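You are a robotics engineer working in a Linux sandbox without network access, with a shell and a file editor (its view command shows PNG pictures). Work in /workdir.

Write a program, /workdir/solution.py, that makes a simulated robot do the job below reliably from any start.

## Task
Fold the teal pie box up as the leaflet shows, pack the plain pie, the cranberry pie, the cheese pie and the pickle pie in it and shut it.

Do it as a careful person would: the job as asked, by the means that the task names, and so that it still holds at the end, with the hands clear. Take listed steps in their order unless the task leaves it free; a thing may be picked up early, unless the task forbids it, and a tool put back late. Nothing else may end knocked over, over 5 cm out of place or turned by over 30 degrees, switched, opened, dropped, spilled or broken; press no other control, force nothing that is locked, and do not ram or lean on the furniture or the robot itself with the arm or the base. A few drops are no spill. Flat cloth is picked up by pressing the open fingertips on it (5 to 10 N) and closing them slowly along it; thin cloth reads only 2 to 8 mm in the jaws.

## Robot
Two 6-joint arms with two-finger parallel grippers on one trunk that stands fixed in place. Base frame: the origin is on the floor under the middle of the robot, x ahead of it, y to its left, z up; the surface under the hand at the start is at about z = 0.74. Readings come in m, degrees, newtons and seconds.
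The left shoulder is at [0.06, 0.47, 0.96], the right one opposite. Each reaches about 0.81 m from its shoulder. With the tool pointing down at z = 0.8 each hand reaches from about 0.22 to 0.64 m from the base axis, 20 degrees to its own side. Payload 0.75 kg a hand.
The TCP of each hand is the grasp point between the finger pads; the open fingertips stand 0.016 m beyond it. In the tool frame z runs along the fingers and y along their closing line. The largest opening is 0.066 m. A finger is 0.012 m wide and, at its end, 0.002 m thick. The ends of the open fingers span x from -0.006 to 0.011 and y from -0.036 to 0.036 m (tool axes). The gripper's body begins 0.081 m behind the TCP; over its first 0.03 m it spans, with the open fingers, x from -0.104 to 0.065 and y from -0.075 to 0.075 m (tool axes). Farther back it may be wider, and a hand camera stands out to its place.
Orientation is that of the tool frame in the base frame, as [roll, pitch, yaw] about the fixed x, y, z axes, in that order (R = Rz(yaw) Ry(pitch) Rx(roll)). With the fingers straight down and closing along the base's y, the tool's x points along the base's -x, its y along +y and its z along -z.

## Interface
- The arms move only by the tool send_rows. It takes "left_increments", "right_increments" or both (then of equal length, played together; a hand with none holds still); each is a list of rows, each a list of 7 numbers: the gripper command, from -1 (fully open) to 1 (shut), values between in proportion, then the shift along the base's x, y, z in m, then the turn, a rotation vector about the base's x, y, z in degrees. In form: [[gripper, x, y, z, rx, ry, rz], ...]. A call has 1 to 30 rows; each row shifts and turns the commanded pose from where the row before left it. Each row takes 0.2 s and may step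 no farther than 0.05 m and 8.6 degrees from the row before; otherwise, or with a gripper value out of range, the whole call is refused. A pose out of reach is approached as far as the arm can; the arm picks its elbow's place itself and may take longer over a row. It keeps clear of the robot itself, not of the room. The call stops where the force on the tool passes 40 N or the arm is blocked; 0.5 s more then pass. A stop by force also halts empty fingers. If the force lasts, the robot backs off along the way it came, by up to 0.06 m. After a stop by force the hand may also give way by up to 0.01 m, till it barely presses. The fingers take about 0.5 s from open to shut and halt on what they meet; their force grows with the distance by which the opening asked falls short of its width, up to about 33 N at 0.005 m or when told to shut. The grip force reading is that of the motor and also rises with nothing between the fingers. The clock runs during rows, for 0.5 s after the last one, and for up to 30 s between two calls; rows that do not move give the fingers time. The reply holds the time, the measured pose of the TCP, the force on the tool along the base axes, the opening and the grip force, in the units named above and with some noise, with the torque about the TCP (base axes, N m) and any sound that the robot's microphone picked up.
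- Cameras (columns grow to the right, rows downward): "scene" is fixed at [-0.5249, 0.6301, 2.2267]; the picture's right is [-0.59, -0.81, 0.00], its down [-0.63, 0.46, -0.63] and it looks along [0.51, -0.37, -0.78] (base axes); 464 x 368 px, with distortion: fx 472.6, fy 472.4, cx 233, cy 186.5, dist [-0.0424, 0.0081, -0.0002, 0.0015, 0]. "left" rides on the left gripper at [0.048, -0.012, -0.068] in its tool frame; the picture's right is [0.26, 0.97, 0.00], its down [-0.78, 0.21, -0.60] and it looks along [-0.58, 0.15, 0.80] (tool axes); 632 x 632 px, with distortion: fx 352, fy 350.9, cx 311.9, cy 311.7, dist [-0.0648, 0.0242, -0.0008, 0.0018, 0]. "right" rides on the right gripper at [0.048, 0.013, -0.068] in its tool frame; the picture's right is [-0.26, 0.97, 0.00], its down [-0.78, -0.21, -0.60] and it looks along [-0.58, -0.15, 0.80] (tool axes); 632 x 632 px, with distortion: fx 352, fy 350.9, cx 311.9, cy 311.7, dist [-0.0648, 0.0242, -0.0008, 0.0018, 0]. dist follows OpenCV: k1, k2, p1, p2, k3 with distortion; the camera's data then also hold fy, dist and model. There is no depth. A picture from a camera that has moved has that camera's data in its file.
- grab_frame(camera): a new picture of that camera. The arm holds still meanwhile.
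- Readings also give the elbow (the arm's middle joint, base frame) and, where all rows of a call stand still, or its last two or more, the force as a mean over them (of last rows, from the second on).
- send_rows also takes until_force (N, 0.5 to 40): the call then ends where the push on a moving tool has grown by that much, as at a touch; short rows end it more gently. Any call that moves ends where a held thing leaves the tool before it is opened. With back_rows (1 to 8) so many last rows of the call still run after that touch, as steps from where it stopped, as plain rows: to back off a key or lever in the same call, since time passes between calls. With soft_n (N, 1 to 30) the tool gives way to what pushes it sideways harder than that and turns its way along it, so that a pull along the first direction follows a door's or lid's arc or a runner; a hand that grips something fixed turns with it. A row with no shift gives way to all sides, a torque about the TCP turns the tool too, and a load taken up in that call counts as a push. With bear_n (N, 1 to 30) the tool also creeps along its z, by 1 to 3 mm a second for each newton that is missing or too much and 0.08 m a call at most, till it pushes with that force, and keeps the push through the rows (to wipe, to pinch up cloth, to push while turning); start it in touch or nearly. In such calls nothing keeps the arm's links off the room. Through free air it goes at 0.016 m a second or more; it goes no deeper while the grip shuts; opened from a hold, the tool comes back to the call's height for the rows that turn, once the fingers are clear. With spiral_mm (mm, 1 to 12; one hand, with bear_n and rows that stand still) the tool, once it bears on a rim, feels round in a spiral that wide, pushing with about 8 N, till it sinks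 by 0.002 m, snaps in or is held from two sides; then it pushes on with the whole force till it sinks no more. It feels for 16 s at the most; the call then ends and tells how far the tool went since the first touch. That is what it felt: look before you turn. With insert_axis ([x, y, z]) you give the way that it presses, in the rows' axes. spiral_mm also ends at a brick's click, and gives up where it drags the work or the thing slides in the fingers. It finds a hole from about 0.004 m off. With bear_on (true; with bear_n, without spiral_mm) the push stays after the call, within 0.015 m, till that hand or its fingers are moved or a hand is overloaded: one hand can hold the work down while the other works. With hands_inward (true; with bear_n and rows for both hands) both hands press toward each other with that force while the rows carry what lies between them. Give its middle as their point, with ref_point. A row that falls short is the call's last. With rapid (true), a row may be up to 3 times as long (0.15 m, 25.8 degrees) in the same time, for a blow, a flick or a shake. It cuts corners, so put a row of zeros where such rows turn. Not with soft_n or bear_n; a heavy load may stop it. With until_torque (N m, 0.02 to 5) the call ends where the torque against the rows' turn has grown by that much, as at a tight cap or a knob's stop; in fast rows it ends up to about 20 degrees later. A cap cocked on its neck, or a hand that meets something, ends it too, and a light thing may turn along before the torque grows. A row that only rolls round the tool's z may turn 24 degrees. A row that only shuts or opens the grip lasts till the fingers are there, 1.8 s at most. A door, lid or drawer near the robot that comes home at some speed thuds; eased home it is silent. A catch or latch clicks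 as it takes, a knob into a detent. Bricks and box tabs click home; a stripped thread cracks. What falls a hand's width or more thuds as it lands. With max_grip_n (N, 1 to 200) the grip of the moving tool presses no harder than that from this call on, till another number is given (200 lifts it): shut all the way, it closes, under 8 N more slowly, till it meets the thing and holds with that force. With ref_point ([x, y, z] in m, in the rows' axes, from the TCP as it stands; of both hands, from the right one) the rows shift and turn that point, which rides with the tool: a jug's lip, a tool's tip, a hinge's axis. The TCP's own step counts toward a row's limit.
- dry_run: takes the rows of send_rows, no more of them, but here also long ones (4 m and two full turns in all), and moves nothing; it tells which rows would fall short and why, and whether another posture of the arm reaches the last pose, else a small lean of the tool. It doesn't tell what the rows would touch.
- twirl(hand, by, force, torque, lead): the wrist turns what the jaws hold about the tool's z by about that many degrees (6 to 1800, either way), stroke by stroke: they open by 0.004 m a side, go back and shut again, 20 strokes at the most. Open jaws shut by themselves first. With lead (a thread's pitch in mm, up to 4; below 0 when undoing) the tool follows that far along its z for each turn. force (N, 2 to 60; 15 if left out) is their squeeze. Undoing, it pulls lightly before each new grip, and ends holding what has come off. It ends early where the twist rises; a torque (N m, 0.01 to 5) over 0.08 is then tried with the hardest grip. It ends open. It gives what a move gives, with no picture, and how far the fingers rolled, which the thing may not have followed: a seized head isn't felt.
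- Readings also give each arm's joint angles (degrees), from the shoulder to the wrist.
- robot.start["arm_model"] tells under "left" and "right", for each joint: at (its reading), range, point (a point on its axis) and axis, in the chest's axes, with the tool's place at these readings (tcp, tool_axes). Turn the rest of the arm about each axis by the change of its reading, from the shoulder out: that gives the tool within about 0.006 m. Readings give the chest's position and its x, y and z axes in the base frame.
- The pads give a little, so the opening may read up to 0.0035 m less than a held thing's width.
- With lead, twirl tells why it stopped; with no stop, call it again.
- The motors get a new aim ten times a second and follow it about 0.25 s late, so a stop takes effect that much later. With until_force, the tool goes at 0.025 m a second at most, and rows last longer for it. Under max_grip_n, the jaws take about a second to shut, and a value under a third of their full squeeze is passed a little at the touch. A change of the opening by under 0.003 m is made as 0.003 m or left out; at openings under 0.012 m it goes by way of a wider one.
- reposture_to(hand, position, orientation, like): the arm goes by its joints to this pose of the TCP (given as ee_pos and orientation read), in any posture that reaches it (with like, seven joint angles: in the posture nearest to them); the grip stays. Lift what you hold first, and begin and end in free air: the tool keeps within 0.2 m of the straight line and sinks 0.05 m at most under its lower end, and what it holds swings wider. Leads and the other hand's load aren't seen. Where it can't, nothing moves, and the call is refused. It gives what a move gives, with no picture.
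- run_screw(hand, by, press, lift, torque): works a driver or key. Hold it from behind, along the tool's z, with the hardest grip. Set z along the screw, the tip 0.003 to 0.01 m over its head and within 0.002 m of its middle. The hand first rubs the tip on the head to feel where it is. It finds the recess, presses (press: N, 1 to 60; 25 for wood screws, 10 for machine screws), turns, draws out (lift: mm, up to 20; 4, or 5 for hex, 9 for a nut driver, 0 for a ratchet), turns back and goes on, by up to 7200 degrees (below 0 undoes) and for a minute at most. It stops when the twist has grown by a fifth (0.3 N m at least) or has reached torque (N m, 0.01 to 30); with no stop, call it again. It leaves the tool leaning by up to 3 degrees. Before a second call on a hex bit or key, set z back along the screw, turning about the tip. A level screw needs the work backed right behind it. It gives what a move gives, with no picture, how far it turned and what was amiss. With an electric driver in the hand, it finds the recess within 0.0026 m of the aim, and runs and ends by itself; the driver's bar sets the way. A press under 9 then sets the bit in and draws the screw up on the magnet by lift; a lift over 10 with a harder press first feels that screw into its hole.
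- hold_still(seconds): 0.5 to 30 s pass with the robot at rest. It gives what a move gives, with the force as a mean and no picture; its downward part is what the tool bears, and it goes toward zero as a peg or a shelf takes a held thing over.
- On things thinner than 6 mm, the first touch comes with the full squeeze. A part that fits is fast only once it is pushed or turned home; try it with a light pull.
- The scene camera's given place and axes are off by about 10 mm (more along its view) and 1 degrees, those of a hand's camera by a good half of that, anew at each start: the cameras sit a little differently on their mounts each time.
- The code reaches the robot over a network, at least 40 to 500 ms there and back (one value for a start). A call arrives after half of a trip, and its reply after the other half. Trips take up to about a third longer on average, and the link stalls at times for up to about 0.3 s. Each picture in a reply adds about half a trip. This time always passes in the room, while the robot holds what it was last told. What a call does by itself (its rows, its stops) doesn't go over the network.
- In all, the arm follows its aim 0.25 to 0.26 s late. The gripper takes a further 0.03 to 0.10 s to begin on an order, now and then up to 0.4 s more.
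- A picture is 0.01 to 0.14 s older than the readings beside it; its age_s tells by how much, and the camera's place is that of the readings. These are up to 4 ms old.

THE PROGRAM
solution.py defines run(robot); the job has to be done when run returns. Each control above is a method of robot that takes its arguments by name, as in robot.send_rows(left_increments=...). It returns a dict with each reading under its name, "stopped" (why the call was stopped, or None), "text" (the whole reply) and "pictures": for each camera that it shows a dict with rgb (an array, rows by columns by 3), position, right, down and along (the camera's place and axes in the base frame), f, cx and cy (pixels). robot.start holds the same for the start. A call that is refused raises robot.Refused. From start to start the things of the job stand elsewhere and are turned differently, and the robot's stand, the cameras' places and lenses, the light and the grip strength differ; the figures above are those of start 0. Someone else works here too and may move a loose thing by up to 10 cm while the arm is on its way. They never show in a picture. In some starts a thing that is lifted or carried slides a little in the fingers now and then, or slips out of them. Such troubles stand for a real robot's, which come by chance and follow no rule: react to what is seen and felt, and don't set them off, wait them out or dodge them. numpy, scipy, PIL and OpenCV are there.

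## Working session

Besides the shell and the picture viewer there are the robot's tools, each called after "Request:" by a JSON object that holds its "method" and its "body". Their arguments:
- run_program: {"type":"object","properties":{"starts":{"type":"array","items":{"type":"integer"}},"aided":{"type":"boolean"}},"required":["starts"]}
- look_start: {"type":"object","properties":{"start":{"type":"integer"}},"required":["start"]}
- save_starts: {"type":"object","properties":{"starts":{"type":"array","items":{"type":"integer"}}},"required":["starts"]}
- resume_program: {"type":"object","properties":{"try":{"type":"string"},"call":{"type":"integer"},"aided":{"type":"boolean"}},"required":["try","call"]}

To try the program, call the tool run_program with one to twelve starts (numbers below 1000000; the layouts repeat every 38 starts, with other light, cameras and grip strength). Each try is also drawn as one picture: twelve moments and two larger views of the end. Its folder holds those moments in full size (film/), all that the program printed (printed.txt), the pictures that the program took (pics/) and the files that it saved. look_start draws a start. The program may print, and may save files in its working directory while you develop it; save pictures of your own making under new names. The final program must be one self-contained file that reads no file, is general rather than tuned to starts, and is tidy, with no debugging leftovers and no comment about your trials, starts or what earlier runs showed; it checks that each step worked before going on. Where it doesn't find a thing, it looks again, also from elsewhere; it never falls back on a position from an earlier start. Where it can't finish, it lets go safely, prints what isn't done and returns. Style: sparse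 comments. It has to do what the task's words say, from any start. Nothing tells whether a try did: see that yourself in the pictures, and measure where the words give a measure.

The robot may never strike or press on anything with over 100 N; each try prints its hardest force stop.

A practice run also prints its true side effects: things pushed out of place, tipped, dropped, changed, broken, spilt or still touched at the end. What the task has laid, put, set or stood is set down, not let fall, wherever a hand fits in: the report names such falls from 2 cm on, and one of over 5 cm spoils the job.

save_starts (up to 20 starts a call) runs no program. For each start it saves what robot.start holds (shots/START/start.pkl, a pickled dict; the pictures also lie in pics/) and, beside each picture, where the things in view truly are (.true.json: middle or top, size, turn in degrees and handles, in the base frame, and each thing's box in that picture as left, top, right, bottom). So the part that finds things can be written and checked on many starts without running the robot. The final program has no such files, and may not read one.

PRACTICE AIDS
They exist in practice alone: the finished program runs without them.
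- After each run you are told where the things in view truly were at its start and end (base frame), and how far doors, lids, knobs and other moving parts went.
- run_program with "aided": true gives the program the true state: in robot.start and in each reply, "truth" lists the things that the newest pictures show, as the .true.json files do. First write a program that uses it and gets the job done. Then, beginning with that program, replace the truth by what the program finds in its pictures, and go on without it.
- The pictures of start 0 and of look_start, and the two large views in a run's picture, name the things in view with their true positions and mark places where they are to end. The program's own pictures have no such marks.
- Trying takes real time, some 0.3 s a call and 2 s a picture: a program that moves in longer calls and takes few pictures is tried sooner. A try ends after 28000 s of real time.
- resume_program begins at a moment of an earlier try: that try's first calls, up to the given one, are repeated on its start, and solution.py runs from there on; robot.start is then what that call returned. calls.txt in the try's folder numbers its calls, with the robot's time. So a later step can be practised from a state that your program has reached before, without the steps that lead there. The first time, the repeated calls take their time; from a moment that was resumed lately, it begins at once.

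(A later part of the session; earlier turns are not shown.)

View /workdir/view/ov_left.png

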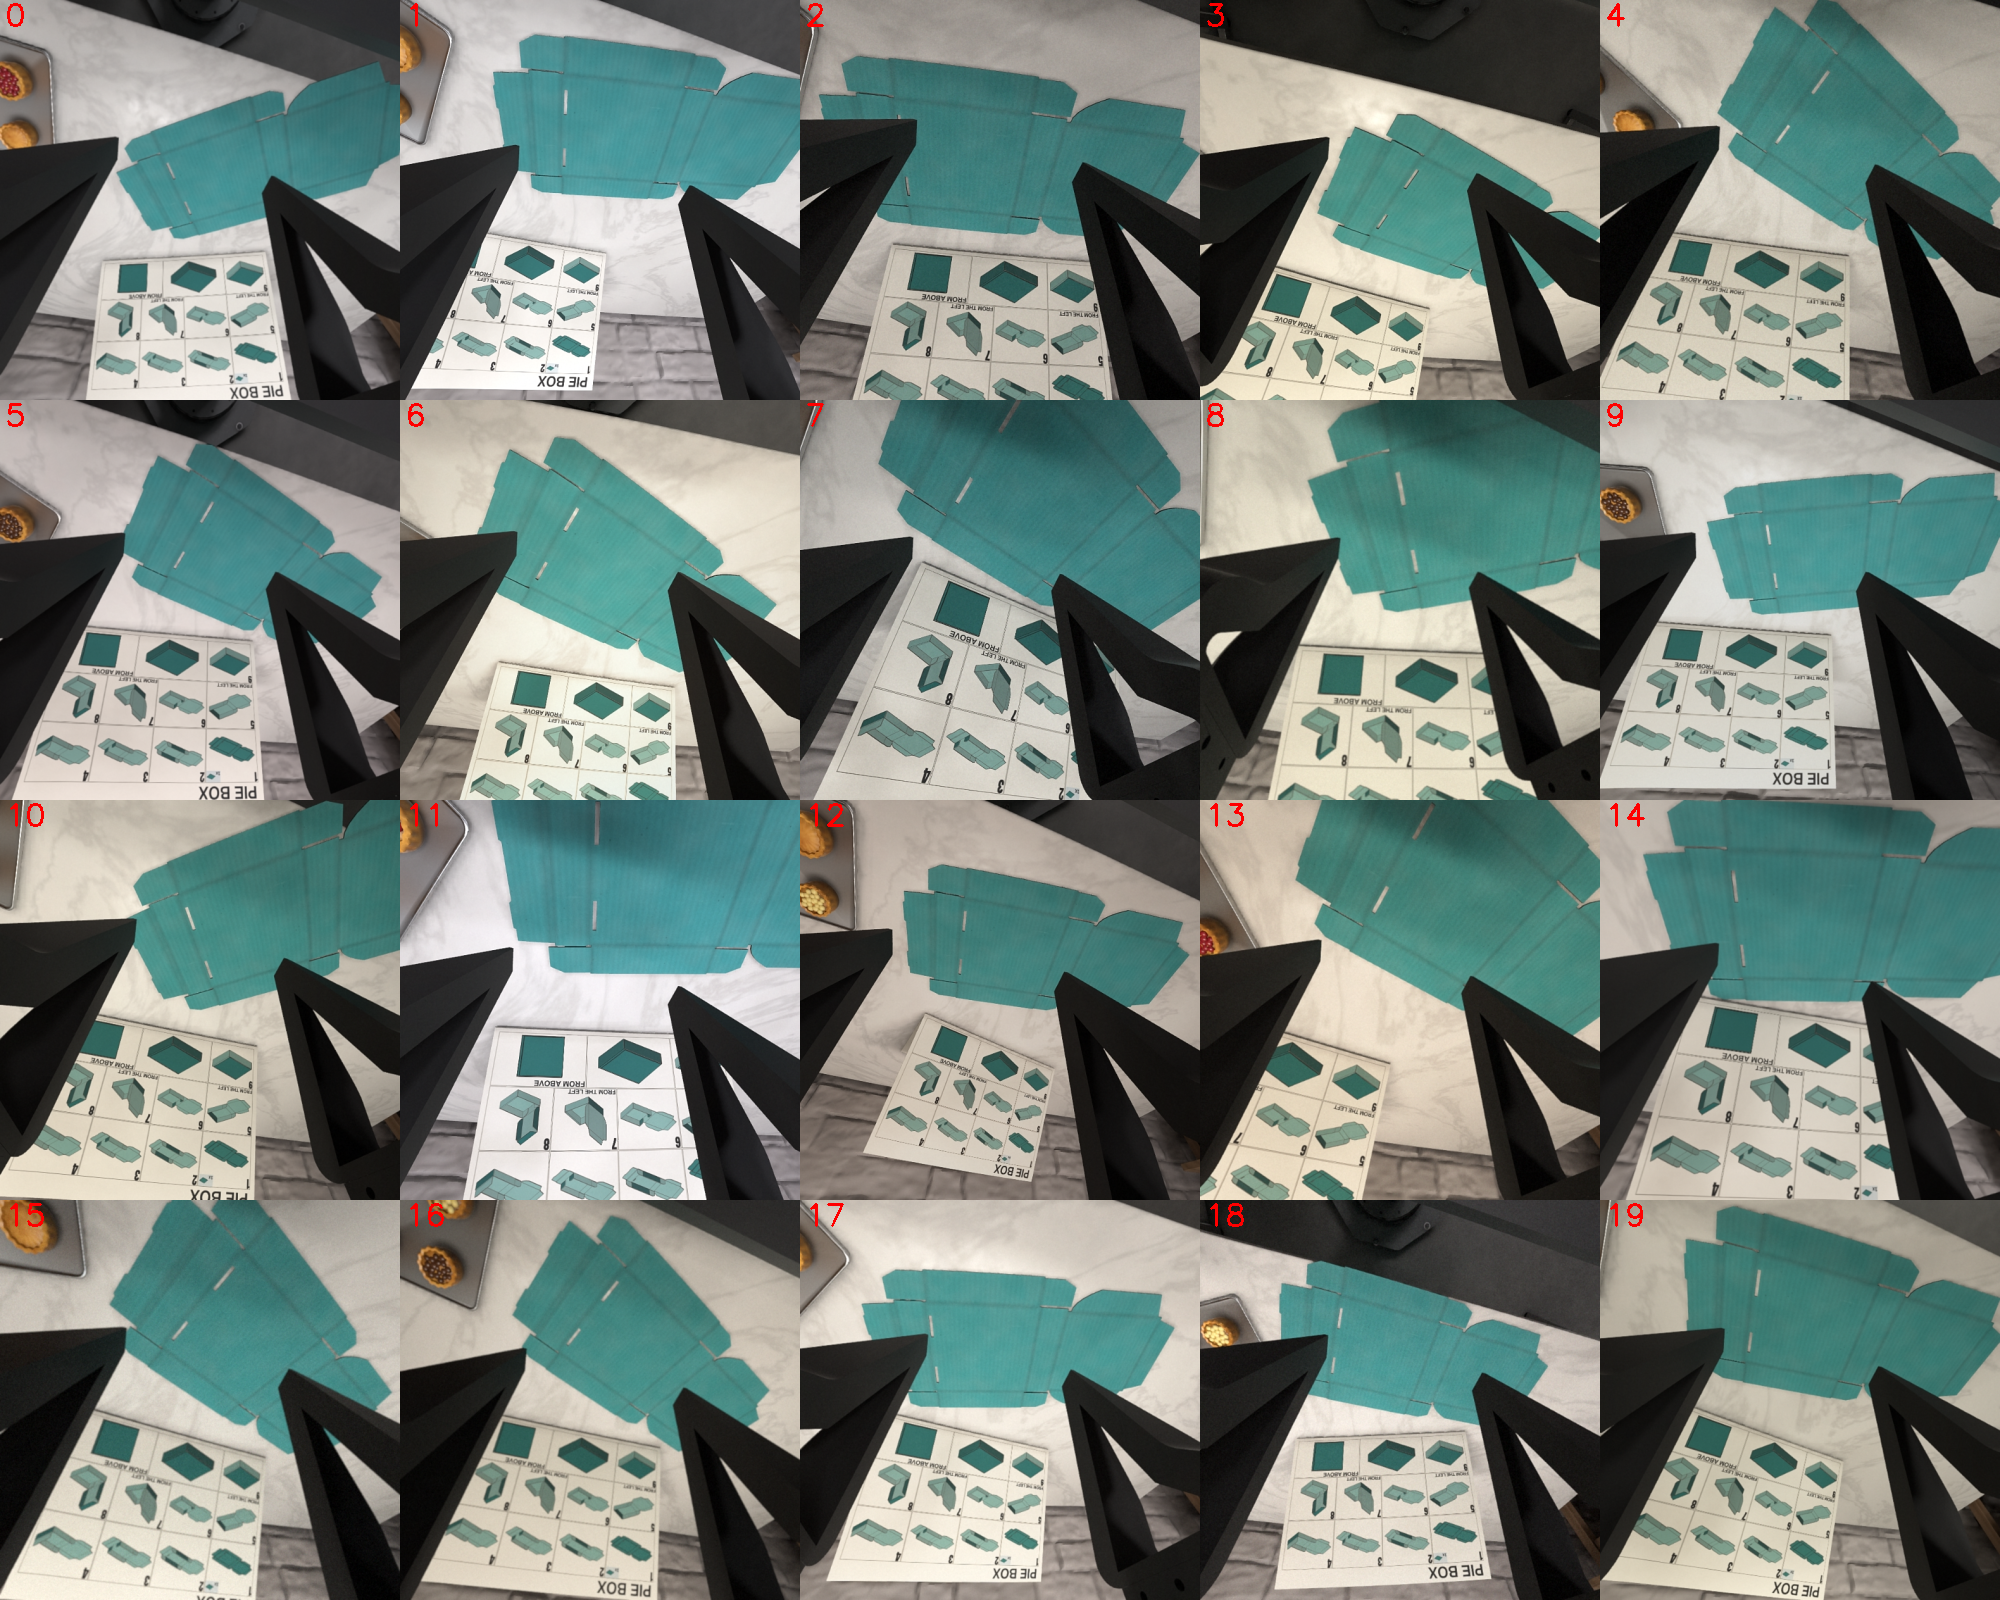

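View /workdir/view/ov_scene.png

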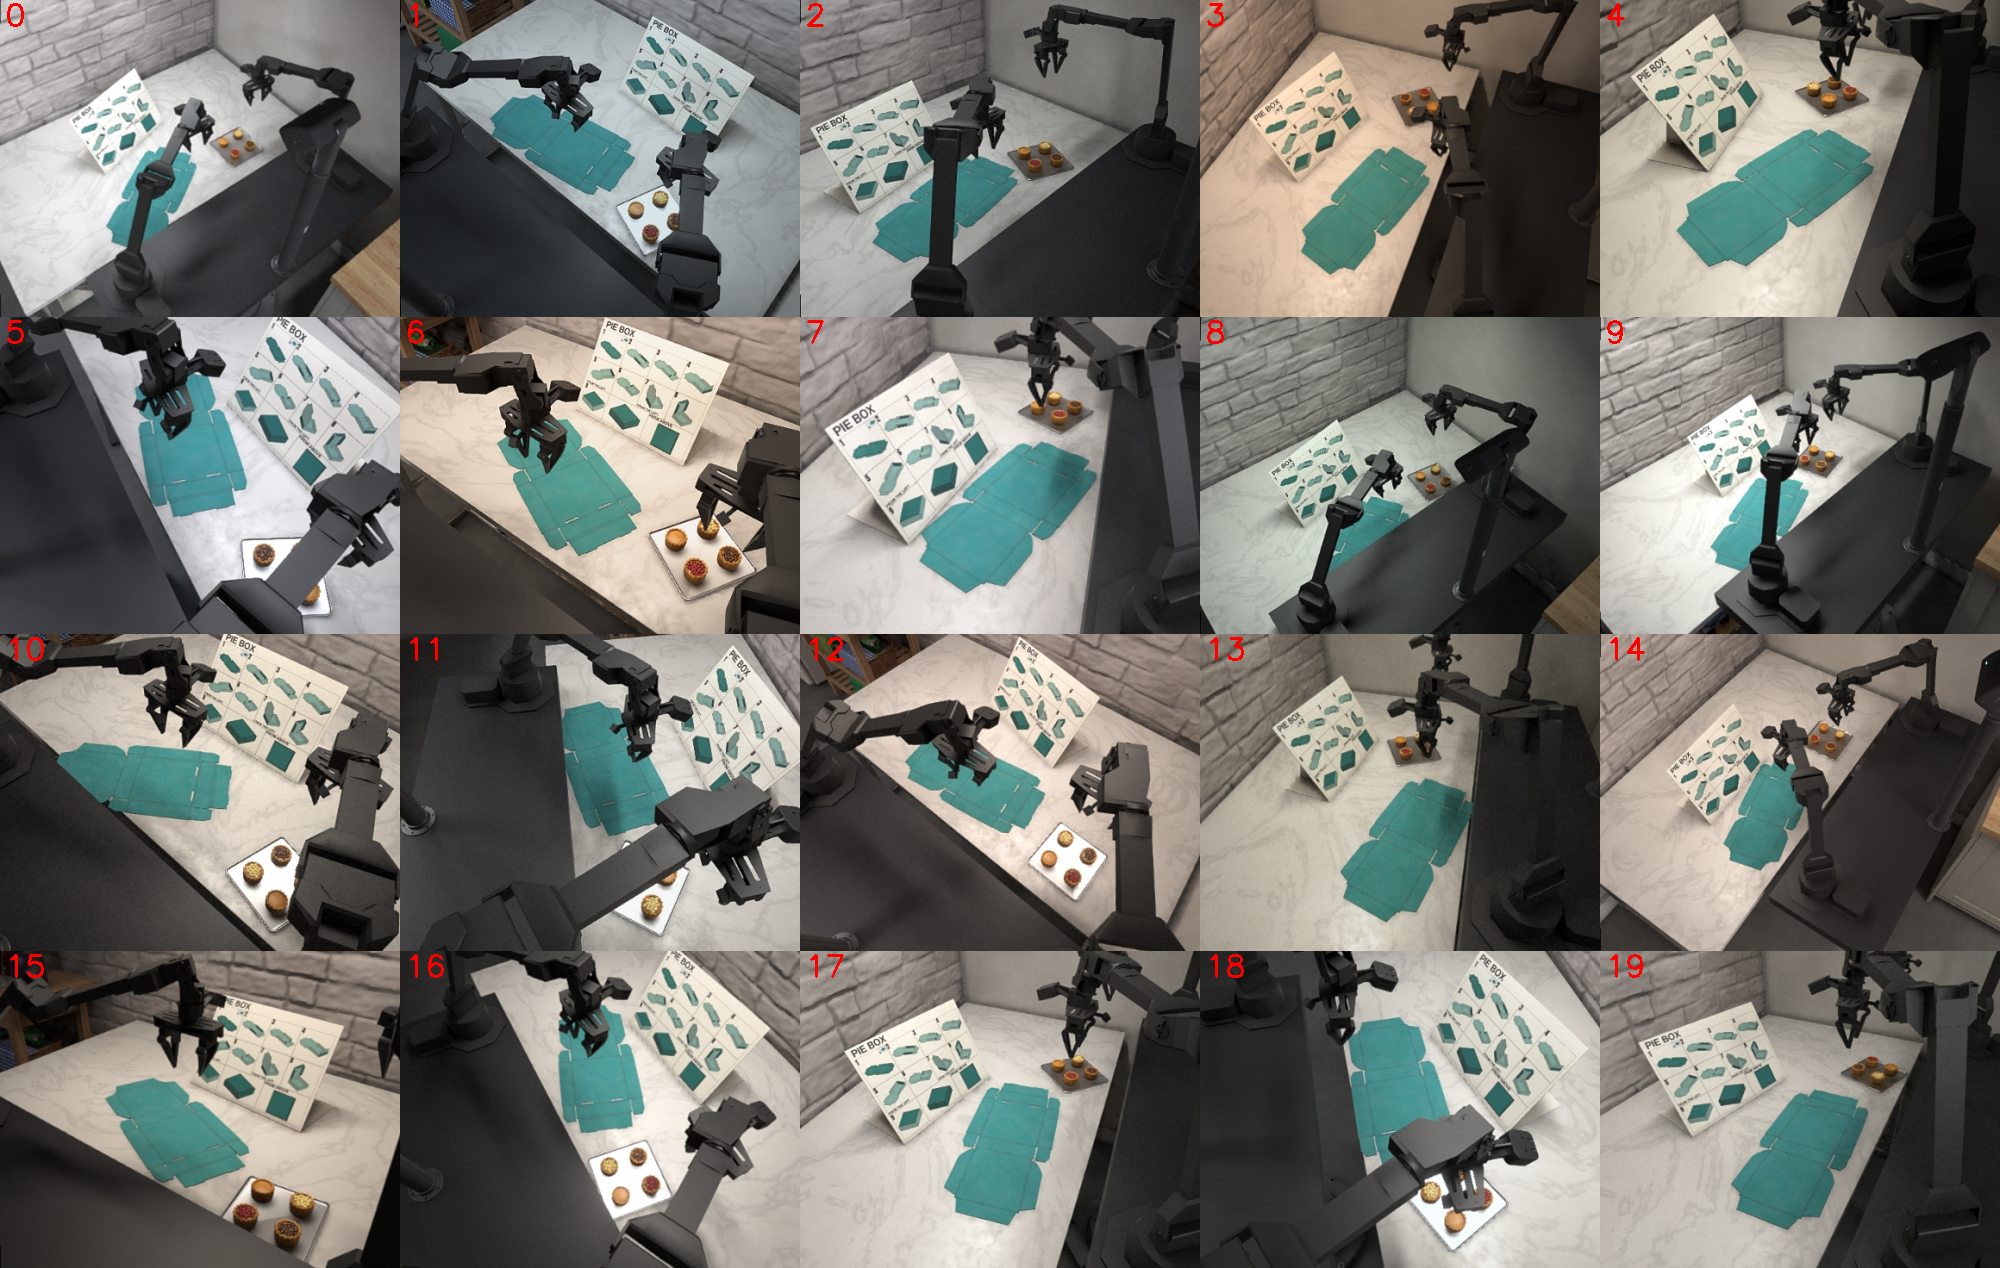

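```bash
cd /workdir; cat > dev/leaf.py <<'E'
import cv2, numpy as np
ims=[]
for s in [14,11]:
    im=cv2.imread(f'shots/{s}/pics/000_left.png')[300:632,60:520]
    im=cv2.rotate(im,cv2.ROTATE_180)
    ims.append(cv2.resize(im,None,fx=3,fy=3,interpolation=cv2.INTER_CUBIC))
cv2.imwrite('view/leaf.png',np.vstack(ims))
E
python3 dev/leaf.py
python3 - <<'E'
import json
for s in range(38):
    T={}
    for cam in ['left','scene','right']:
        for t in json.load(open(f'/workdir/shots/{s}/pics/000_{cam}.true.json'))['things']: T[t['name']]=t
    b=T['teal pie box']; tr=T.get('pie tray',{})
    if s>=20: print(s,b['centre'],b['yaw'],'tray',tr.get('centre'),tr.get('yaw'),[n for n in T if 'teal' not in n and 'pie' not in n])
names=set()
import numpy as np, collections
acc=collections.defaultdict(list)
for s in range(38):
    T={}
    for cam in ['left','scene','right']:
        for t in json.load(open(f'/workdir/shots/{s}/pics/000_{cam}.true.json'))['things']: T[t['name']]=t
    b=T['teal pie box']; c=np.array(b['centre'])
    d=np.array(T['teal pie box lid']['centre'])-np.array(T['teal pie box inner wall']['centre']) if 'teal pie box lid' in T and 'teal pie box inner wall' in T else None
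    if d is None: continue
    a=np.arctan2(d[1],d[0])-np.pi/2
    R=np.array([[np.cos(a),-np.sin(a),0],[np.sin(a),np.cos(a),0],[0,0,1]])
    for n,t in T.items():
        if 'pivot' in t:
            acc[n,'pivot'].append((np.array(t['pivot'])-c)@R); acc[n,'centre'].append((np.array(t['centre'])-c)@R); acc[n,'axis'].append(np.array(t['axis'])@R)
            if 'handles' in t: acc[n,'h'].append((np.array(t['handles'][0])-c)@R)
        if 'top' in t: acc[n,'top'].append((np.array(t['top'])-c)@R)
for k in sorted(acc): print(k,len(acc[k]),np.round(np.mean(acc[k],0)*1000,1),np.round(np.std(acc[k],0)*1000,1))
E
```

```text
20 [0.405, 0.061, 0.741] -8.0 tray [0.364, -0.283, 0.744] 100.0 []
21 [0.444, 0.159, 0.741] 9.0 tray [0.411, -0.219, 0.744] -128.0 []
22 [0.369, 0.179, 0.741] 159.0 tray [0.319, -0.312, 0.744] -51.0 []
23 [0.359, 0.158, 0.741] 16.0 tray [0.433, -0.205, 0.744] 125.0 []
24 [0.322, 0.184, 0.741] -7.0 tray [0.369, -0.144, 0.744] 100.0 []
25 [0.403, 0.22, 0.741] -159.0 tray [0.353, -0.245, 0.744] -171.0 []
26 [0.387, 0.136, 0.741] 164.0 tray [0.292, -0.352, 0.744] -8.0 []
27 [0.365, 0.06, 0.741] -12.0 tray [0.415, -0.309, 0.744] 100.0 []
28 [0.324, 0.228, 0.741] -5.0 tray [0.453, -0.2, 0.744] -123.0 []
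29 [0.406, 0.131, 0.741] 27.0 tray [0.43, -0.289, 0.744] 76.0 []
30 [0.37, 0.001, 0.741] -29.0 tray [0.344, -0.343, 0.744] -174.0 []
31 [0.501, 0.212, 0.741] 13.0 tray None None []
32 [0.29, 0.067, 0.741] 1.0 tray None None []
33 [0.369, 0.134, 0.741] -17.0 tray [0.315, -0.302, 0.744] 136.0 []
34 [0.321, 0.171, 0.741] 25.0 tray None None []
35 [0.374, 0.159, 0.741] 24.0 tray [0.463, -0.286, 0.744] 12.0 []
36 [0.44, 0.125, 0.741] 28.0 tray [0.464, -0.26, 0.744] -34.0 []
37 [0.455, 0.035, 0.741] -4.0 tray [0.433, -0.285, 0.744] 91.0 []
('teal pie box back wall', 'axis') 2 [999.1   1.8   0. ] [2.2 0.2 0. ]
('teal pie box back wall', 'centre') 2 [ -0.  114.3   0. ] [0.1 0.3 0. ]
('teal pie box back wall', 'pivot') 2 [ 0.  91.5  0. ] [0. 0. 0.]
('teal pie box front wall', 'axis') 2 [-999.1   -1.8    0. ] [2.2 0.2 0. ]
('teal pie box front wall', 'centre') 2 [ 1.000e-01 -1.141e+02  0.000e+00] [0.8 0.1 0. ]
('teal pie box front wall', 'pivot') 2 [ -0.  -91.5   0. ] [0. 0. 0.]
('teal pie box inner wall', 'axis') 2 [-999.1   -1.8    0. ] [2.2 0.2 0. ]
('teal pie box inner wall', 'centre') 2 [  -0.3 -165.6    0. ] [0.3 0.2 0. ]
('teal pie box inner wall', 'h') 2 [   0.3 -179.7    0. ] [0.4 0.3 0. ]
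('teal pie box inner wall', 'pivot') 2 [   0.  -143.6    0. ] [0.  0.2 0. ]
('teal pie box inside', 'top') 2 [0.1 1.7 2. ] [0.4 0.3 0. ]
('teal pie box left back ear', 'axis') 2 [999.1   1.8   0. ] [2.2 0.2 0. ]
('teal pie box left back ear', 'centre') 2 [-109.1  113.6    0. ] [0.3 0.3 0. ]
('teal pie box left back ear', 'h') 2 [-99.8 132.3   0. ] [0.4 0.  0. ]
('teal pie box left back ear', 'pivot') 2 [-110.    88.5    0. ] [0.4 0.1 0. ]
('teal pie box left front ear', 'axis') 2 [-999.1   -1.8    0. ] [2.2 0.2 0. ]
('teal pie box left front ear', 'centre') 2 [-109.2 -116.9    0. ] [0.5 0.3 0. ]
('teal pie box left front ear', 'h') 2 [ -99.9 -138.7    0. ] [0.4 0.2 0. ]
('teal pie box left front ear', 'pivot') 2 [-109.6  -88.5    0. ] [0.5 0.2 0. ]
('teal pie box left lid wing', 'axis') 2 [ -1.8 999.1   0. ] [0.2 2.2 0. ]
('teal pie box left lid wing', 'centre') 2 [-99.3 226.4   0. ] [0.6 0.3 0. ]
('teal pie box left lid wing', 'h') 2 [-111.   236.4    0. ] [0.3 0.3 0. ]
('teal pie box left lid wing', 'pivot') 2 [-82.3 223.4   0. ] [0.4 0.4 0. ]
('teal pie box left side', 'axis') 2 [ -1.8 999.1   0. ] [0.2 2.2 0. ]
('teal pie box left side', 'centre') 2 [-109.2    0.     0. ] [0.3 0.1 0. ]
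('teal pie box left side', 'pivot') 2 [-86.7  -0.4   0. ] [0.4 0.2 0. ]
('teal pie box lid', 'axis') 2 [999.1   1.8   0. ] [2.2 0.2 0. ]
('teal pie box lid', 'centre') 2 [ -0.3 223.1   0. ] [0.3 0.2 0. ]
('teal pie box lid', 'pivot') 2 [1.000e-01 1.364e+02 0.000e+00] [0.2 0.2 0. ]
('teal pie box right side', 'axis') 1 [   1.6 -996.9    0. ] [0. 0. 0.]
('teal pie box right side', 'centre') 1 [109.9  -0.2   0. ] [0. 0. 0.]
('teal pie box right side', 'pivot') 1 [87.3 -0.   0. ] [0. 0. 0.]
('teal pie box wall top', 'axis') 2 [-999.1   -1.8    0. ] [2.2 0.2 0. ]
('teal pie box wall top', 'centre') 2 [  -0.3 -140.2    0. ] [0.2 0.5 0. ]
('teal pie box wall top', 'pivot') 2 [ 1.000e-01 -1.369e+02  0.000e+00] [0.6 0.1 0. ]
```

View /workdir/view/leaf.png

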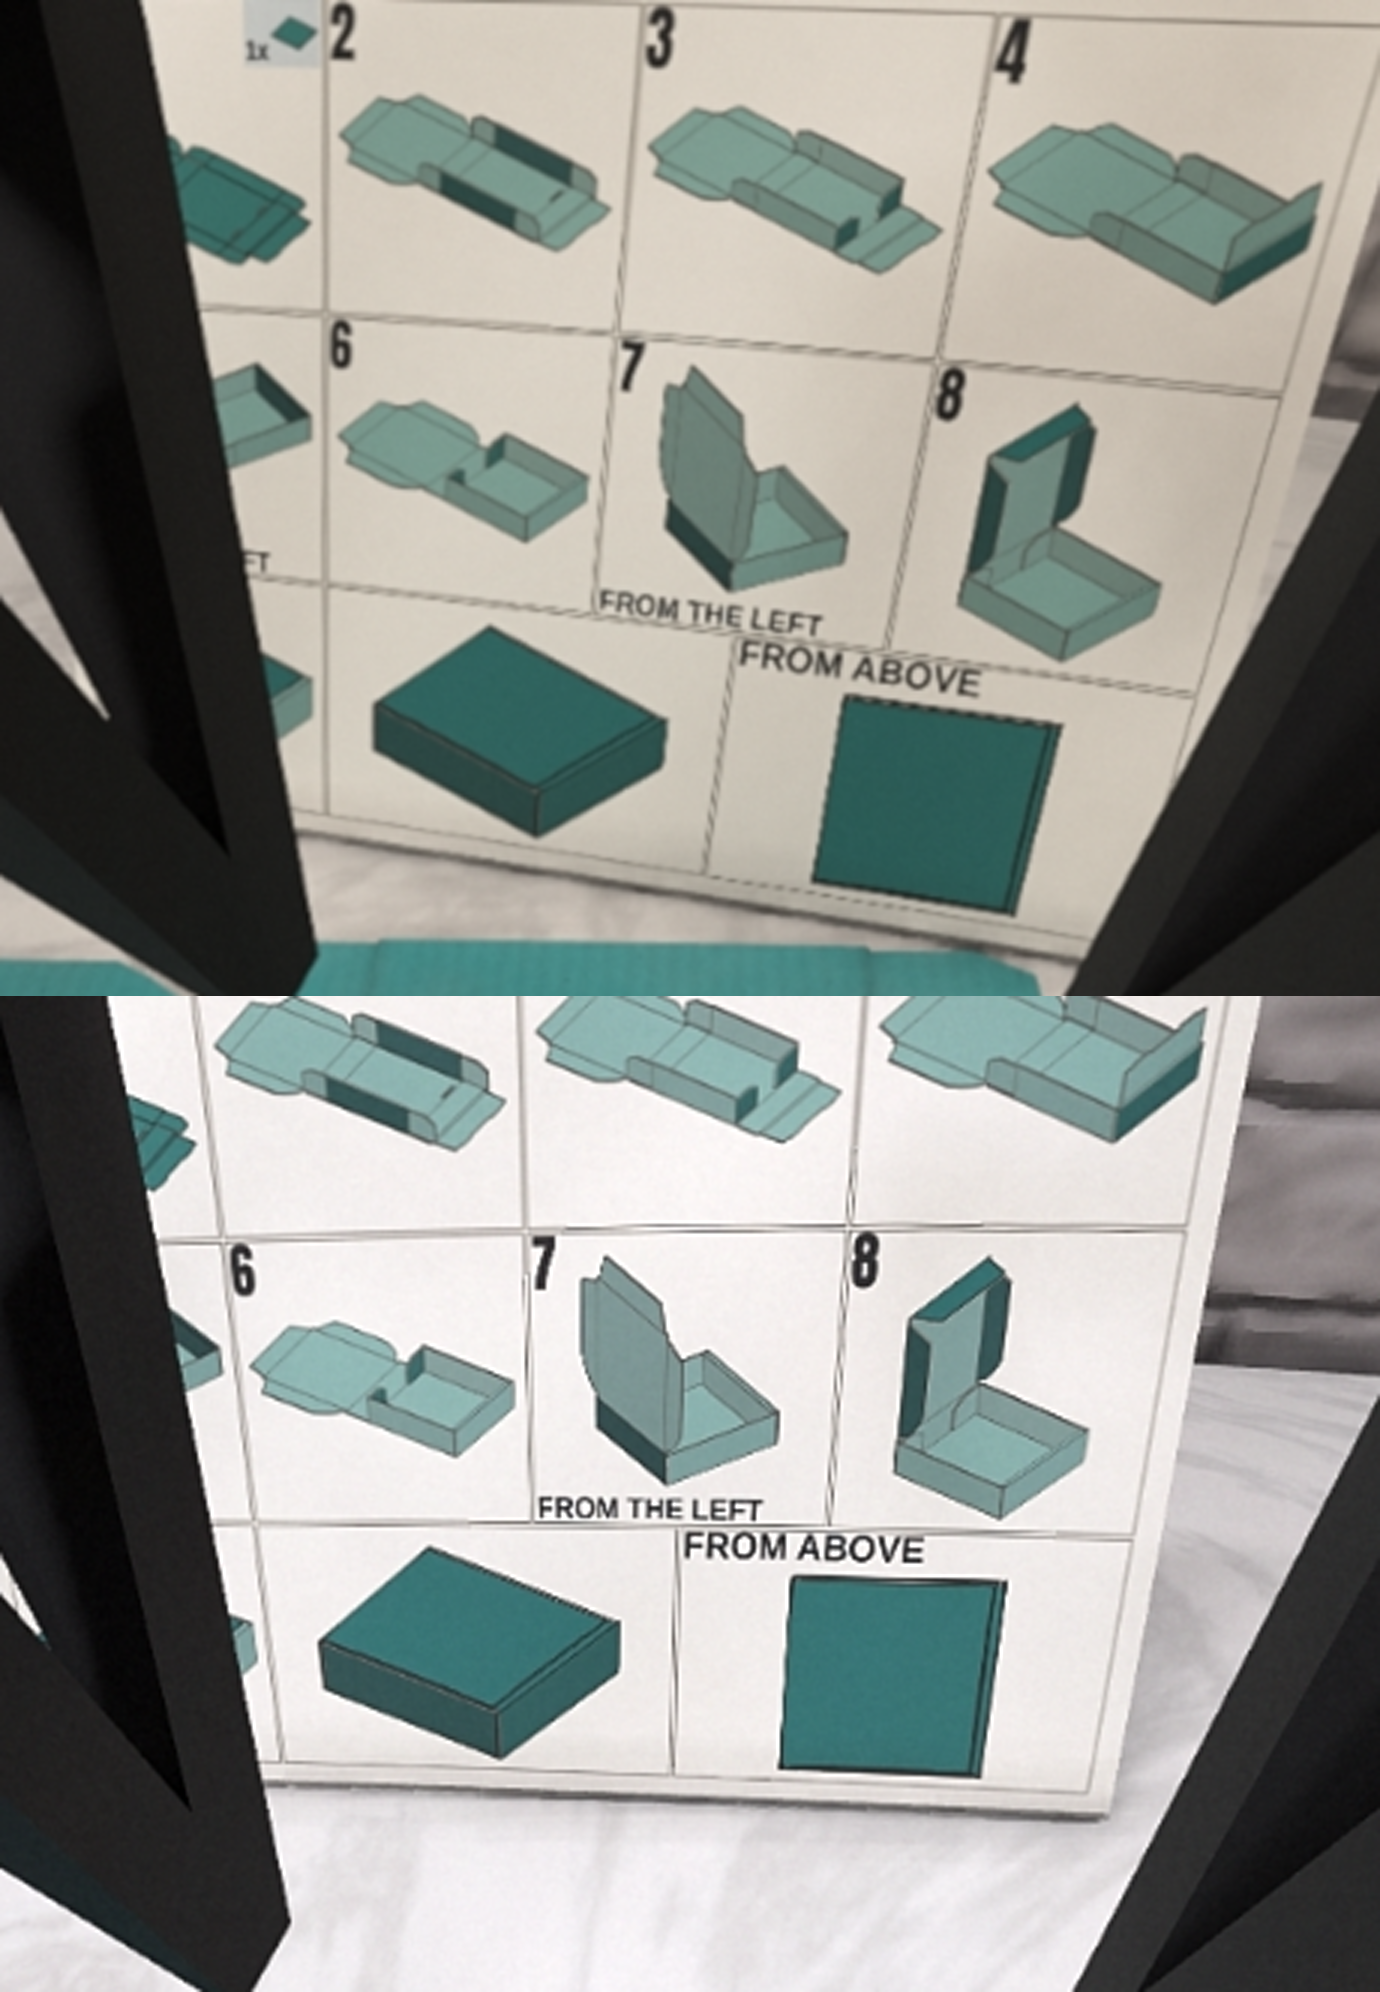

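```bash
cd /workdir; python3 -c "
import numpy, scipy, cv2, PIL; print(numpy.__version__, scipy.__version__, cv2.__version__, PIL.__version__)
try:
    import matplotlib; print('mpl')
except Exception as e: print(e)"; which gcc g++ cc
cat > solution.py <<'E'
import numpy as np, pickle, json, os
from scipy.spatial.transform import Rotation as Rot
def pose(r,h): return np.array(r[h+'_ee_pos']), Rot.from_euler('xyz',r[h+'_orientation'],degrees=True)
def rows(p0,R0,p1,R1,g,step=0.03,ang=7):
    d=np.array(p1)-p0; w=(R1*R0.inv()).as_rotvec(degrees=True)
    n=int(max(1,np.ceil(np.linalg.norm(d)/step),np.ceil(np.linalg.norm(w)/ang)))
    return [[g,*(d/n),*(w/n)]]*n
def show(r,tag):
    print(tag,r['clock'],r['stopped'],list(r.get('pictures',{})),*[ (r[h+'_ee_pos'],r[h+'_orientation'],r[h+'_force'],r[h+'_grip_width']) for h in ('left','right')])
def run(robot):
    print(os.getcwd(), [m for m in dir(robot) if not m.startswith('_')])
    r=robot.start
    print(json.dumps(r['truth']))
    for i in range(2):
        r=robot.send_rows(left_increments=[[-1,0,0,0,0,0,0]]*2); show(r,'zero')
    print(r['text'])
    for i in range(4):
        r=robot.send_rows(left_increments=[[-1,0.003,0,0,0,0,0]]); show(r,'x+3')
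    for i in range(4):
        r=robot.send_rows(left_increments=[[-1,-0.003,0,0,0,0,0]]); show(r,'x-3')
    for i in range(3):
        r=robot.send_rows(left_increments=[[-1,0,0,-0.003,0,0,0]]); show(r,'z-3')
    for i in range(4):
        r=robot.send_rows(left_increments=[[-1,0,0,0.003,0,0,0]]); show(r,'z+3')
    D=Rot.from_euler('xyz',[180,0,180],degrees=True)
    p,R=pose(r,'left')
    R1=Rot.from_euler('y',25,degrees=True)*D
    rr=rows(p,R,[0.40,0.22,1.02],R1,1)
    r=robot.send_rows(left_increments=rr); show(r,'view')
    g=robot.grab_frame(camera='left'); print(g.keys(), g['text']); print(json.dumps(g['truth']))
    robot.grab_frame(camera='scene')
    p,R=pose(r,'left')
    r=robot.send_rows(left_increments=rows(p,R,[0.38,0.05,0.9],D,1)); show(r,'down')
    p,R=pose(r,'right')
    R2=Rot.from_euler('z',90,degrees=True)*Rot.from_euler('y',-45,degrees=True)*D
    rr=rows(p,R,[0.38,-0.15,0.9],R2,1)
    print(robot.dry_run(right_increments=rr)['text'])
    r=robot.send_rows(right_increments=rr); show(r,'side')
    robot.grab_frame(camera='right')
    r=robot.send_rows(left_increments=[[-1,0,0,0,0,0,0]]*3); show(r,'open')
    robot.grab_frame(camera='right')
    r=robot.send_rows(left_increments=[[-1,0,0,0,0,0,-7.5]]*12); show(r,'turn')
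    robot.grab_frame(camera='right')
    r=robot.send_rows(left_increments=[[1,0,0,0,0,0,0]]*3); show(r,'shut')
    robot.grab_frame(camera='right')
    print(r['text'])
E
```

```text
2.3.5 1.16.1 4.12.0 12.3.0
No module named 'matplotlib'which: no gcc in (/usr/local/sbin:/usr/local/bin:/usr/sbin:/usr/bin:/sbin:/bin)
which: no g++ in (/usr/local/sbin:/usr/local/bin:/usr/sbin:/usr/bin:/sbin:/bin)
which: no cc in (/usr/local/sbin:/usr/local/bin:/usr/sbin:/usr/bin:/sbin:/bin)
```

Request:
{"method": "run_program", "body": {"starts": [18], "aided": true}}

```text
start 18: the program ran to its end; ended at 41 s after 30 calls; force stops 0; side effects: none; picture: runs/004_start18/film.png
truly, at the start (base frame, m): teal pie box middle [0.41, 0.076, 0.741], turned -2.0 degrees; plain pie middle [0.463, -0.286, 0.76], turned 26.0 degrees; teal pie box inside top [0.41, 0.077, 0.743], turned -2.0 degrees; cranberry pie middle [0.542, -0.248, 0.76], turned 66.0 degrees; cheese pie middle [0.425, -0.207, 0.76], turned 106.0 degrees; pickle pie middle [0.504, -0.169, 0.76], turned 146.0 degrees; pie tray middle [0.484, -0.227, 0.744], turned 26.0 degrees; teal pie box left side middle [0.301, 0.079, 0.741], turned to 0.0 degrees (shut 90.0, open 0.0); teal pie box inner wall middle [0.406, -0.09, 0.741], turned to 0.0 degrees (shut 90.0, open 0.0); teal pie box wall top middle [0.406, -0.064, 0.741], turned to -0.0 degrees (shut 90.0, open 0.0); teal pie box left front ear middle [0.298, -0.038, 0.741], turned to -0.0 degrees (shut 90.0, open 0.0); teal pie box left back ear middle [0.305, 0.192, 0.741], turned to 0.0 degrees (shut 90.0, open 0.0); teal pie box front wall middle [0.407, -0.039, 0.741], turned to -0.0 degrees (shut 90.0, open 0.0); teal pie box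 right front ear middle [0.516, -0.044, 0.741], turned to -0.0 degrees (shut 90.0, open 0.0); teal pie box back wall middle [0.414, 0.19, 0.741], turned to -0.0 degrees (shut 90.0, open 0.0); teal pie box right side middle [0.519, 0.073, 0.741], turned to 0.0 degrees (shut 90.0, open 0.0)
truly, at the end (base frame, m): teal pie box middle [0.41, 0.076, 0.741], turned -2.0 degrees; plain pie middle [0.463, -0.286, 0.76], turned 26.0 degrees; teal pie box inside top [0.41, 0.077, 0.743], turned -2.0 degrees; cranberry pie middle [0.542, -0.248, 0.76], turned 66.0 degrees; pickle pie middle [0.504, -0.169, 0.76], turned 146.0 degrees; teal pie box left side middle [0.301, 0.079, 0.741], turned to 0.0 degrees (shut 90.0, open 0.0); teal pie box inner wall middle [0.406, -0.09, 0.741], turned to 0.0 degrees (shut 90.0, open 0.0); teal pie box front wall middle [0.407, -0.039, 0.741], turned to -0.0 degrees (shut 90.0, open 0.0); teal pie box wall top middle [0.406, -0.064, 0.741], turned to -0.0 degrees (shut 90.0, open 0.0); teal pie box left front ear middle [0.298, -0.038, 0.741], turned to -0.0 degrees (shut 90.0, open 0.0); pie tray middle [0.484, -0.227, 0.744], turned 26.0 degrees; teal pie box back wall middle [0.414, 0.19, 0.741], turned to -0.0 degrees (shut 90.0, open 0.0); teal pie box right side middle [0.519, 0.073, 0.741], turned to 0.0 degrees (shut 90.0, open 0.0); teal pie box left back ear middle [0.305, 0.192, 0.741], turned to 0.0 degrees (shut 90.0, open 0.0); teal pie box right front ear middle [0.516, -0.044, 0.741], turned to -0.0 degrees (shut 90.0, open 0.0); teal pie box right back ear middle [0.522, 0.186, 0.741], turned to 0.0 degrees (shut 90.0, open 0.0)
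truly, parts that move: teal pie box left side turns from 90 (shut) to 0 (open) degrees: 0 at the start, 0 to 0 on the way, 0 at the end; teal pie box inner wall turns from 90 (shut) to 0 (open) degrees: 0 at the start, 0 to 0 on the way, 0 at the end; teal pie box wall top turns from 90 (shut) to 0 (open) degrees: -0 at the start, -0 to -0 on the way, -0 at the end; teal pie box left front ear turns from 90 (shut) to 0 (open) degrees: -0 at the start, -0 to -0 on the way, -0 at the end; teal pie box left back ear turns from 90 (shut) to 0 (open) degrees: 0 at the start, 0 to 0 on the way, 0 at the end; teal pie box front wall turns from 90 (shut) to 0 (open) degrees: -0 at the start, -0 to -0 on the way, -0 at the end; teal pie box right front ear turns from 90 (shut) to 0 (open) degrees: -0 at the start, -0 to -0 on the way, -0 at the end; teal pie box back wall turns from 90 (shut) to 0 (open) degrees: -0 at the start, -0 to -0 on the way, -0 at the end
d wing", "centre": [0.516, 0.299, 0.741], "handles": [[0.528, 0.309, 0.741]], "moves": "turns", "axis": [-0.03, -1.0, 0.0], "pivot": [0.499, 0.297, 0.741], "now": 0.0, "shut_open": [90.0, 0.0]}, {"name": "teal pie box inner wall", "centre": [0.406, -0.09, 0.741], "handles": [[0.405, -0.104, 0.741]], "moves": "turns", "axis": [-1.0, 0.03, 0.0], "pivot": [0.406, -0.068, 0.741], "now": 0.0, "shut_open": [90.0, 0.0]}, {"name": "teal pie box left side", "centre": [0.301, 0.079, 0.741], "moves": "turns", "axis": [0.03, 1.0, 0.0], "pivot": [0.324, 0.078, 0.741], "now": 0.0, "shut_open": [90.0, 0.0]}, {"name": "teal pie box lid flap", "centre": [0.42, 0.403, 0.741], "handles": [[0.42, 0.414, 0.741]], "moves": "turns", "axis": [1.0, -0.03, 0.0], "pivot": [0.419, 0.385, 0.741], "now": 0.0, "shut_open": [90.0, 0.0]}]
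down 26.2 None [] ([0.3753, 0.0503, 0.9], [179.5, -0.5, 178.9], [-4.5, 5.1, -0.6], 0.0) ([0.4235, -0.2814, 1.0219], [-179.4, -0.6, -179.9], [-1.3, -1.6, 0.2], 0.066)
every row is in reach
side 30.6 None [] ([0.3763, 0.0495, 0.8999], [179.5, -0.4, 178.9], [-3.4, 4.7, 0.2], 0.0) ([0.378, -0.1509, 0.9019], [178.8, 45.1, -90.4], [-1.6, -0.9, 1.1], 0.0)
open 33.3 None [] ([0.3766, 0.0495, 0.8998], [179.6, -0.4, 179.2], [-2.8, 2.7, -0.1], 0.066) ([0.3781, -0.1506, 0.9019], [178.7, 45.2, -90.5], [-2.1, -0.5, 1.0], 0.0)
turn 37.5 None [] ([0.3767, 0.0507, 0.8981], [-178.9, -0.7, 89.4], [-3.0, 4.9, -0.7], 0.066) ([0.3781, -0.1505, 0.9018], [178.7, 45.2, -90.6], [-1.3, -0.6, 0.5], 0.0)
shut 40.1 None [] ([0.3771, 0.0501, 0.8982], [-179.0, -0.5, 89.4], [1.7, -1.3, 1.1], 0.0) ([0.3781, -0.1504, 0.9017], [178.6, 45.2, -90.6], [-1.5, -1.3, 1.2], 0.0)
clock: 40.1
left_ee_pos: [0.3771, 0.0501, 0.8982]
left_orientation: [-179.0, -0.5, 89.4]
left_force: [1.7, -1.3, 1.1]
left_mean force: [-0.7, 0.53, 0.77]
left_moment: [0.13, 0.04, -0.02]
left_grip_width: 0.0
left_finger_force: 25.5
left_joint angles: [52.8, 39.1, 0.0, 62.0, 0.4, 80.0, -38.0]
left_elbow: [0.202, 0.2831, 1.155]
right_ee_pos: [0.3781, -0.1504, 0.9017]
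right_orientation: [178.6, 45.2, -90.6]
right_force: [-1.5, -1.3, 1.2]
right_mean force: [-1.37, -0.63, 1.24]
right_moment: [-0.05, -0.05, -0.02]
right_grip_width: 0.0
right_finger_force: 25.5
right_joint angles: [28.9, 15.2, 0.0, 114.4, 62.1, 45.3, -105.2]
right_elbow: [0.1792, -0.404, 1.234]
left joints allow a turn about the tool's z of: [130.0, -210.0]
chest position: [0.0002, -0.0001, 0.9601]
chest axes: [[1.0, 0.0, 0.0], [0.0, 1.0, 0.0], [0.0, 0.0, 1.0]]
```

```bash
cd /workdir; ls runs/004_start18 runs/004_start18/*/; cut -c1-330 runs/004_start18/printed.txt | head -60; cat runs/004_start18/calls.txt | head -40
```

```text
runs/004_start18:
calls.txt
film
film.png
pics
printed.txt
solution.py

runs/004_start18/film/:
00_0s.png
01_6s.png
02_6s.png
03_12s.png
04_18s.png
05_23s.png
06_23s.png
07_23s.png
08_31s.png
09_38s.png
10_38s.png
11_41s.png

runs/004_start18/pics/:
000_left.json
000_left.png
000_right.json
000_right.png
000_scene.json
000_scene.png
022_left.json
022_left.png
024_scene.json
024_scene.png
029_right.json
029_right.png
031_right.json
031_right.png
034_right.json
034_right.png
036_right.json
036_right.png
/workdir/runs/004_start18 ['Refused', 'start']
[{"name": "teal pie box", "centre": [0.41, 0.076, 0.741], "size": [0.173, 0.183, 0.003], "yaw": -2.0, "tilt": 0, "foot_top_z": [0.74, 0.743]}, {"name": "plain pie", "centre": [0.463, -0.286, 0.76], "size": [0.051, 0.051, 0.032], "yaw": 26.0, "tilt": 0, "foot_top_z": [0.744, 0.776]}, {"name": "teal pie box inside", "top": [0.41, 
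zero 1.2 None [] ([0.2823, 0.0603, 1.0772], [179.2, -0.3, 179.8], [0.0, -0.5, 0.3], 0.066) ([0.4236, -0.2817, 1.0217], [-179.4, -0.6, -179.9], [-1.4, -1.4, -0.4], 0.066)
zero 2.5 None [] ([0.2823, 0.0603, 1.0772], [179.2, -0.3, 179.8], [-0.3, 0.2, 1.0], 0.066) ([0.4236, -0.2816, 1.0217], [-179.4, -0.6, -179.9], [-0.7, -0.2, -0.9], 0.066)
clock: 2.5
left_ee_pos: [0.2823, 0.0603, 1.0772]
left_orientation: [179.2, -0.3, 179.8]
left_force: [-0.3, 0.2, 1.0]
left_mean force: [0.39, -0.47, 0.65]
left_moment: [0.12, 0.09, 0.02]
left_grip_width: 0.066
left_finger_force: 0.1
left_joint angles: [61.5, 24.1, 0.0, 53.0, -0.1, 103.8, 61.2]
left_elbow: [0.144, 0.3151, 1.2098]
right_ee_pos: [0.4236, -0.2816, 1.0217]
right_orientation: [-179.4, -0.6, -179.9]
right_force: [-0.7, -0.2, -0.9]
right_mean force: [-0.92, -0.59, -0.48]
right_moment: [0.02, -0.01, 0.03]
right_grip_width: 0.066
right_finger_force: 0.1
right_joint angles: [27.5, 10.5, 0.0, 83.9, -0.2, 86.5, 27.4]
right_elbow: [0.1602, -0.4181, 1.244]
left joints allow a turn about the tool's z of: [230.0, -110.0]
chest position: [0.0002, -0.0001, 0.9601]
chest axes: [[1.0, 0.0, 0.0], [0.0, 1.0, 0.0], [0.0, 0.0, 1.0]]
x+3 3.6 None [] ([0.2832, 0.0605, 1.0773], [179.3, -0.3, 179.7], [0.2, -0.4, 0.0], 0.066) ([0.4236, -0.2816, 1.0217], [-179.4, -0.6, -179.9], [-0.5, -0.3, -1.3], 0.066)
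x+3 4.8 None [] ([0.287, 0.0621, 1.078], [179.4, -0.2, 179.7], [-3.3, 5.4, -3.0], 0.066) ([0.4236, -0.2816, 1.0218], [-179.4, -0.6, -179.9], [-0.3, -0.4, -0.3], 0.066)
x+3 6.0 None [] ([0.2899, 0.0617, 1.0803], [179.7, 0.0, 179.7], [-3.7, 6.3, -3.0], 0.066) ([0.4236, -0.2816, 1.0218], [-179.4, -0.6, -179.9], [-0.2, 0.5, 0.7], 0.066)
x+3 7.2 None [] ([0.2932, 0.0612, 1.0798], [179.5, -0.2, 179.7], [-3.0, 6.2, -3.8], 0.066) ([0.4236, -0.2815, 1.0218], [-179.4, -0.6, -179.9], [-0.2, -0.1, -0.2], 0.066)
x-3 8.3 None [] ([0.2933, 0.061, 1.08], [179.5, -0.1, 179.7], [0.3, -0.4, 0.3], 0.066) ([0.4236, -0.2815, 1.0218], [-179.4, -0.6, -179.9], [-0.6, 0.0, -0.6], 0.066)
x-3 9.5 None [] ([0.291, 0.0606, 1.0764], [179.0, -0.4, 179.7], [2.5, -4.0, 1.9], 0.066) ([0.4236, -0.2815, 1.0218], [-179.4, -0.6, -179.9], [0.4, -0.6, 0.1], 0.066)
x-3 10.6 None [] ([0.288, 0.0595, 1.0723], [178.6, -0.6, 179.7], [3.8, -7.4, 2.8], 0.066) ([0.4236, -0.2815, 1.0218], [-179.4, -0.6, -179.9], [-0.5, -0.4, 0.3], 0.066)
x-3 11.8 None [] ([0.2852, 0.0592, 1.0701], [178.4, -0.8, 179.7], [4.5, -8.2, 3.5], 0.066) ([0.4236, -0.2815, 1.0218], [-179.4, -0.6, -179.9], [-0.1, -0.2, -0.4], 0.066)
z-3 12.9 None [] ([0.2854, 0.0585, 1.0671], [178.4, -0.7, 179.7], [3.8, -8.6, 2.9], 0.066) ([0.4236, -0.2815, 1.0218], [-179.4, -0.6, -179.9], [-0.6, -0.3, 0.1], 0.066)
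z-3 14.1 None [] ([0.285, 0.0594, 1.0639], [178.4, -0.8, 179.7], [5.0, -8.4, 2.6], 0.066) ([0.4236, -0.2815, 1.0218], [-179.4, -0.6, -179.9], [-0.2, -0.3, 0.5], 0.066)
z-3 15.2 None [] ([0.2849, 0.0594, 1.0618], [178.4, -0.7, 179.7], [4.2, -8.4, 3.4], 0.066) ([0.4236, -0.2814, 1.0218], [-179.4, -0.6, -179.9], [0.3, -0.3, -0.4], 0.066)
z+3 16.4 None [] ([0.2846, 0.0598, 1.0621], [178.4, -0.8, 179.7], [0.8, -0.3, -3.2], 0.066) ([0.4236, -0.2814, 1.0218], [-179.4, -0.6, -179.9], [-0.7, 0.4, 0.6], 0.066)
z+3 17.5 None [] ([0.2843, 0.0603, 1.0666], [178.4, -0.7, 179.7], [0.1, 0.7, -2.7], 0.066) ([0.4236, -0.2814, 1.0219], [-179.4, -0.6, -179.9], [0.3, 0.8, -0.5], 0.066)
z+3 18.7 None [] ([0.2843, 0.0604, 1.07], [178.6, -0.6, 179.7], [-1.2, 1.3, -2.3], 0.066) ([0.4236, -0.2814, 1.0219], [-179.4, -0.6, -179.9], [0.5, 1.1, -0.5], 0.066)
z+3 19.8 None [] ([0.2839, 0.0609, 1.0755], [178.8, -0.5, 179.7], [-0.8, 1.6, -2.4], 0.066) ([0.4236, -0.2814, 1.0219], [-179.4, -0.6, -179.9], [-0.4, -0.5, -0.8], 0.066)
view 22.2 None [] ([0.3986, 0.2216, 1.0266], [-179.2, -24.5, -179.1], [-5.7, 2.7, -3.0], 0.0) ([0.4236, -0.2814, 1.0219], [-179.4, -0.6, -179.9], [-1.3, 0.4, -0.8], 0.066)
dict_keys(['stopped', 'text', 'taken', 'truth', 'pictures']) taken
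[{"name": "teal pie box", "centre": [0.41, 0.076, 0.741], "size": [0.173, 0.183, 0.003], "yaw": -2.0, "tilt": 0, "foot_top_z": [0.74, 0.743]}, {"name": "plain pie", "centre": [0.463, -0.286, 0.76], "size": [0.051, 0.051, 0.032], "yaw": 26.0, "tilt": 0, "foot_top_z": [0.744, 0.776]}, {"name": "teal pie box inside", "top": [0.41, 
down 26.2 None [] ([0.3753, 0.0503, 0.9], [179.5, -0.5, 178.9], [-4.5, 5.1, -0.6], 0.0) ([0.4235, -0.2814, 1.0219], [-179.4, -0.6, -179.9], [-1.3, -1.6, 0.2], 0.066)
every row is in reach
side 30.6 None [] ([0.3763, 0.0495, 0.8999], [179.5, -0.4, 178.9], [-3.4, 4.7, 0.2], 0.0) ([0.378, -0.1509, 0.9019], [178.8, 45.1, -90.4], [-1.6, -0.9, 1.1], 0.0)
open 33.3 None [] ([0.3766, 0.0495, 0.8998], [179.6, -0.4, 179.2], [-2.8, 2.7, -0.1], 0.066) ([0.3781, -0.1506, 0.9019], [178.7, 45.2, -90.5], [-2.1, -0.5, 1.0], 0.0)
turn 37.5 None [] ([0.3767, 0.0507, 0.8981], [-178.9, -0.7, 89.4], [-3.0, 4.9, -0.7], 0.066) ([0.3781, -0.1505, 0.9018], [178.7, 45.2, -90.6], [-1.3, -0.6, 0.5], 0.0)
shut 40.1 None [] ([0.3771, 0.0501, 0.8982], [-179.0, -0.5, 89.4], [1.7, -1.3, 1.1], 0.0) ([0.3781, -0.1504, 0.9017], [178.6, 45.2, -90.6], [-1.5, -1.3, 1.2], 0.0)
clock: 40.1
left_ee_pos: [0.3771, 0.0501, 0.8982]
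left_orientation: [-179.0, -0.5, 89.4]
left_force: [1.7, -1.3, 1.1]
left_mean force: [-0.7, 0.53, 0.77]
left_moment: [0.13, 0.04, -0.02]
left_grip_width: 0.0
left_finger_force: 25.5
left_joint angles: [52.8, 39.1, 0.0, 62.0, 0.4, 80.0, -38.0]
left_elbow: [0.202, 0.2831, 1.155]
1 1.2 s send_rows
2 2.5 s send_rows
3 3.6 s send_rows
4 4.8 s send_rows
5 6.0 s send_rows
6 7.2 s send_rows
7 8.3 s send_rows
8 9.5 s send_rows
9 10.6 s send_rows
10 11.8 s send_rows
11 12.9 s send_rows
12 14.1 s send_rows
13 15.2 s send_rows
14 16.4 s send_rows
15 17.5 s send_rows
16 18.7 s send_rows
17 19.8 s send_rows
18 22.2 s send_rows
19 22.6 s grab_frame
20 23.3 s grab_frame
21 26.2 s send_rows
22 26.7 s dry_run
23 30.6 s send_rows
24 31.1 s grab_frame
25 33.3 s send_rows
26 33.8 s grab_frame
27 37.5 s send_rows
28 38.0 s grab_frame
29 40.1 s send_rows
30 40.6 s grab_frame
```

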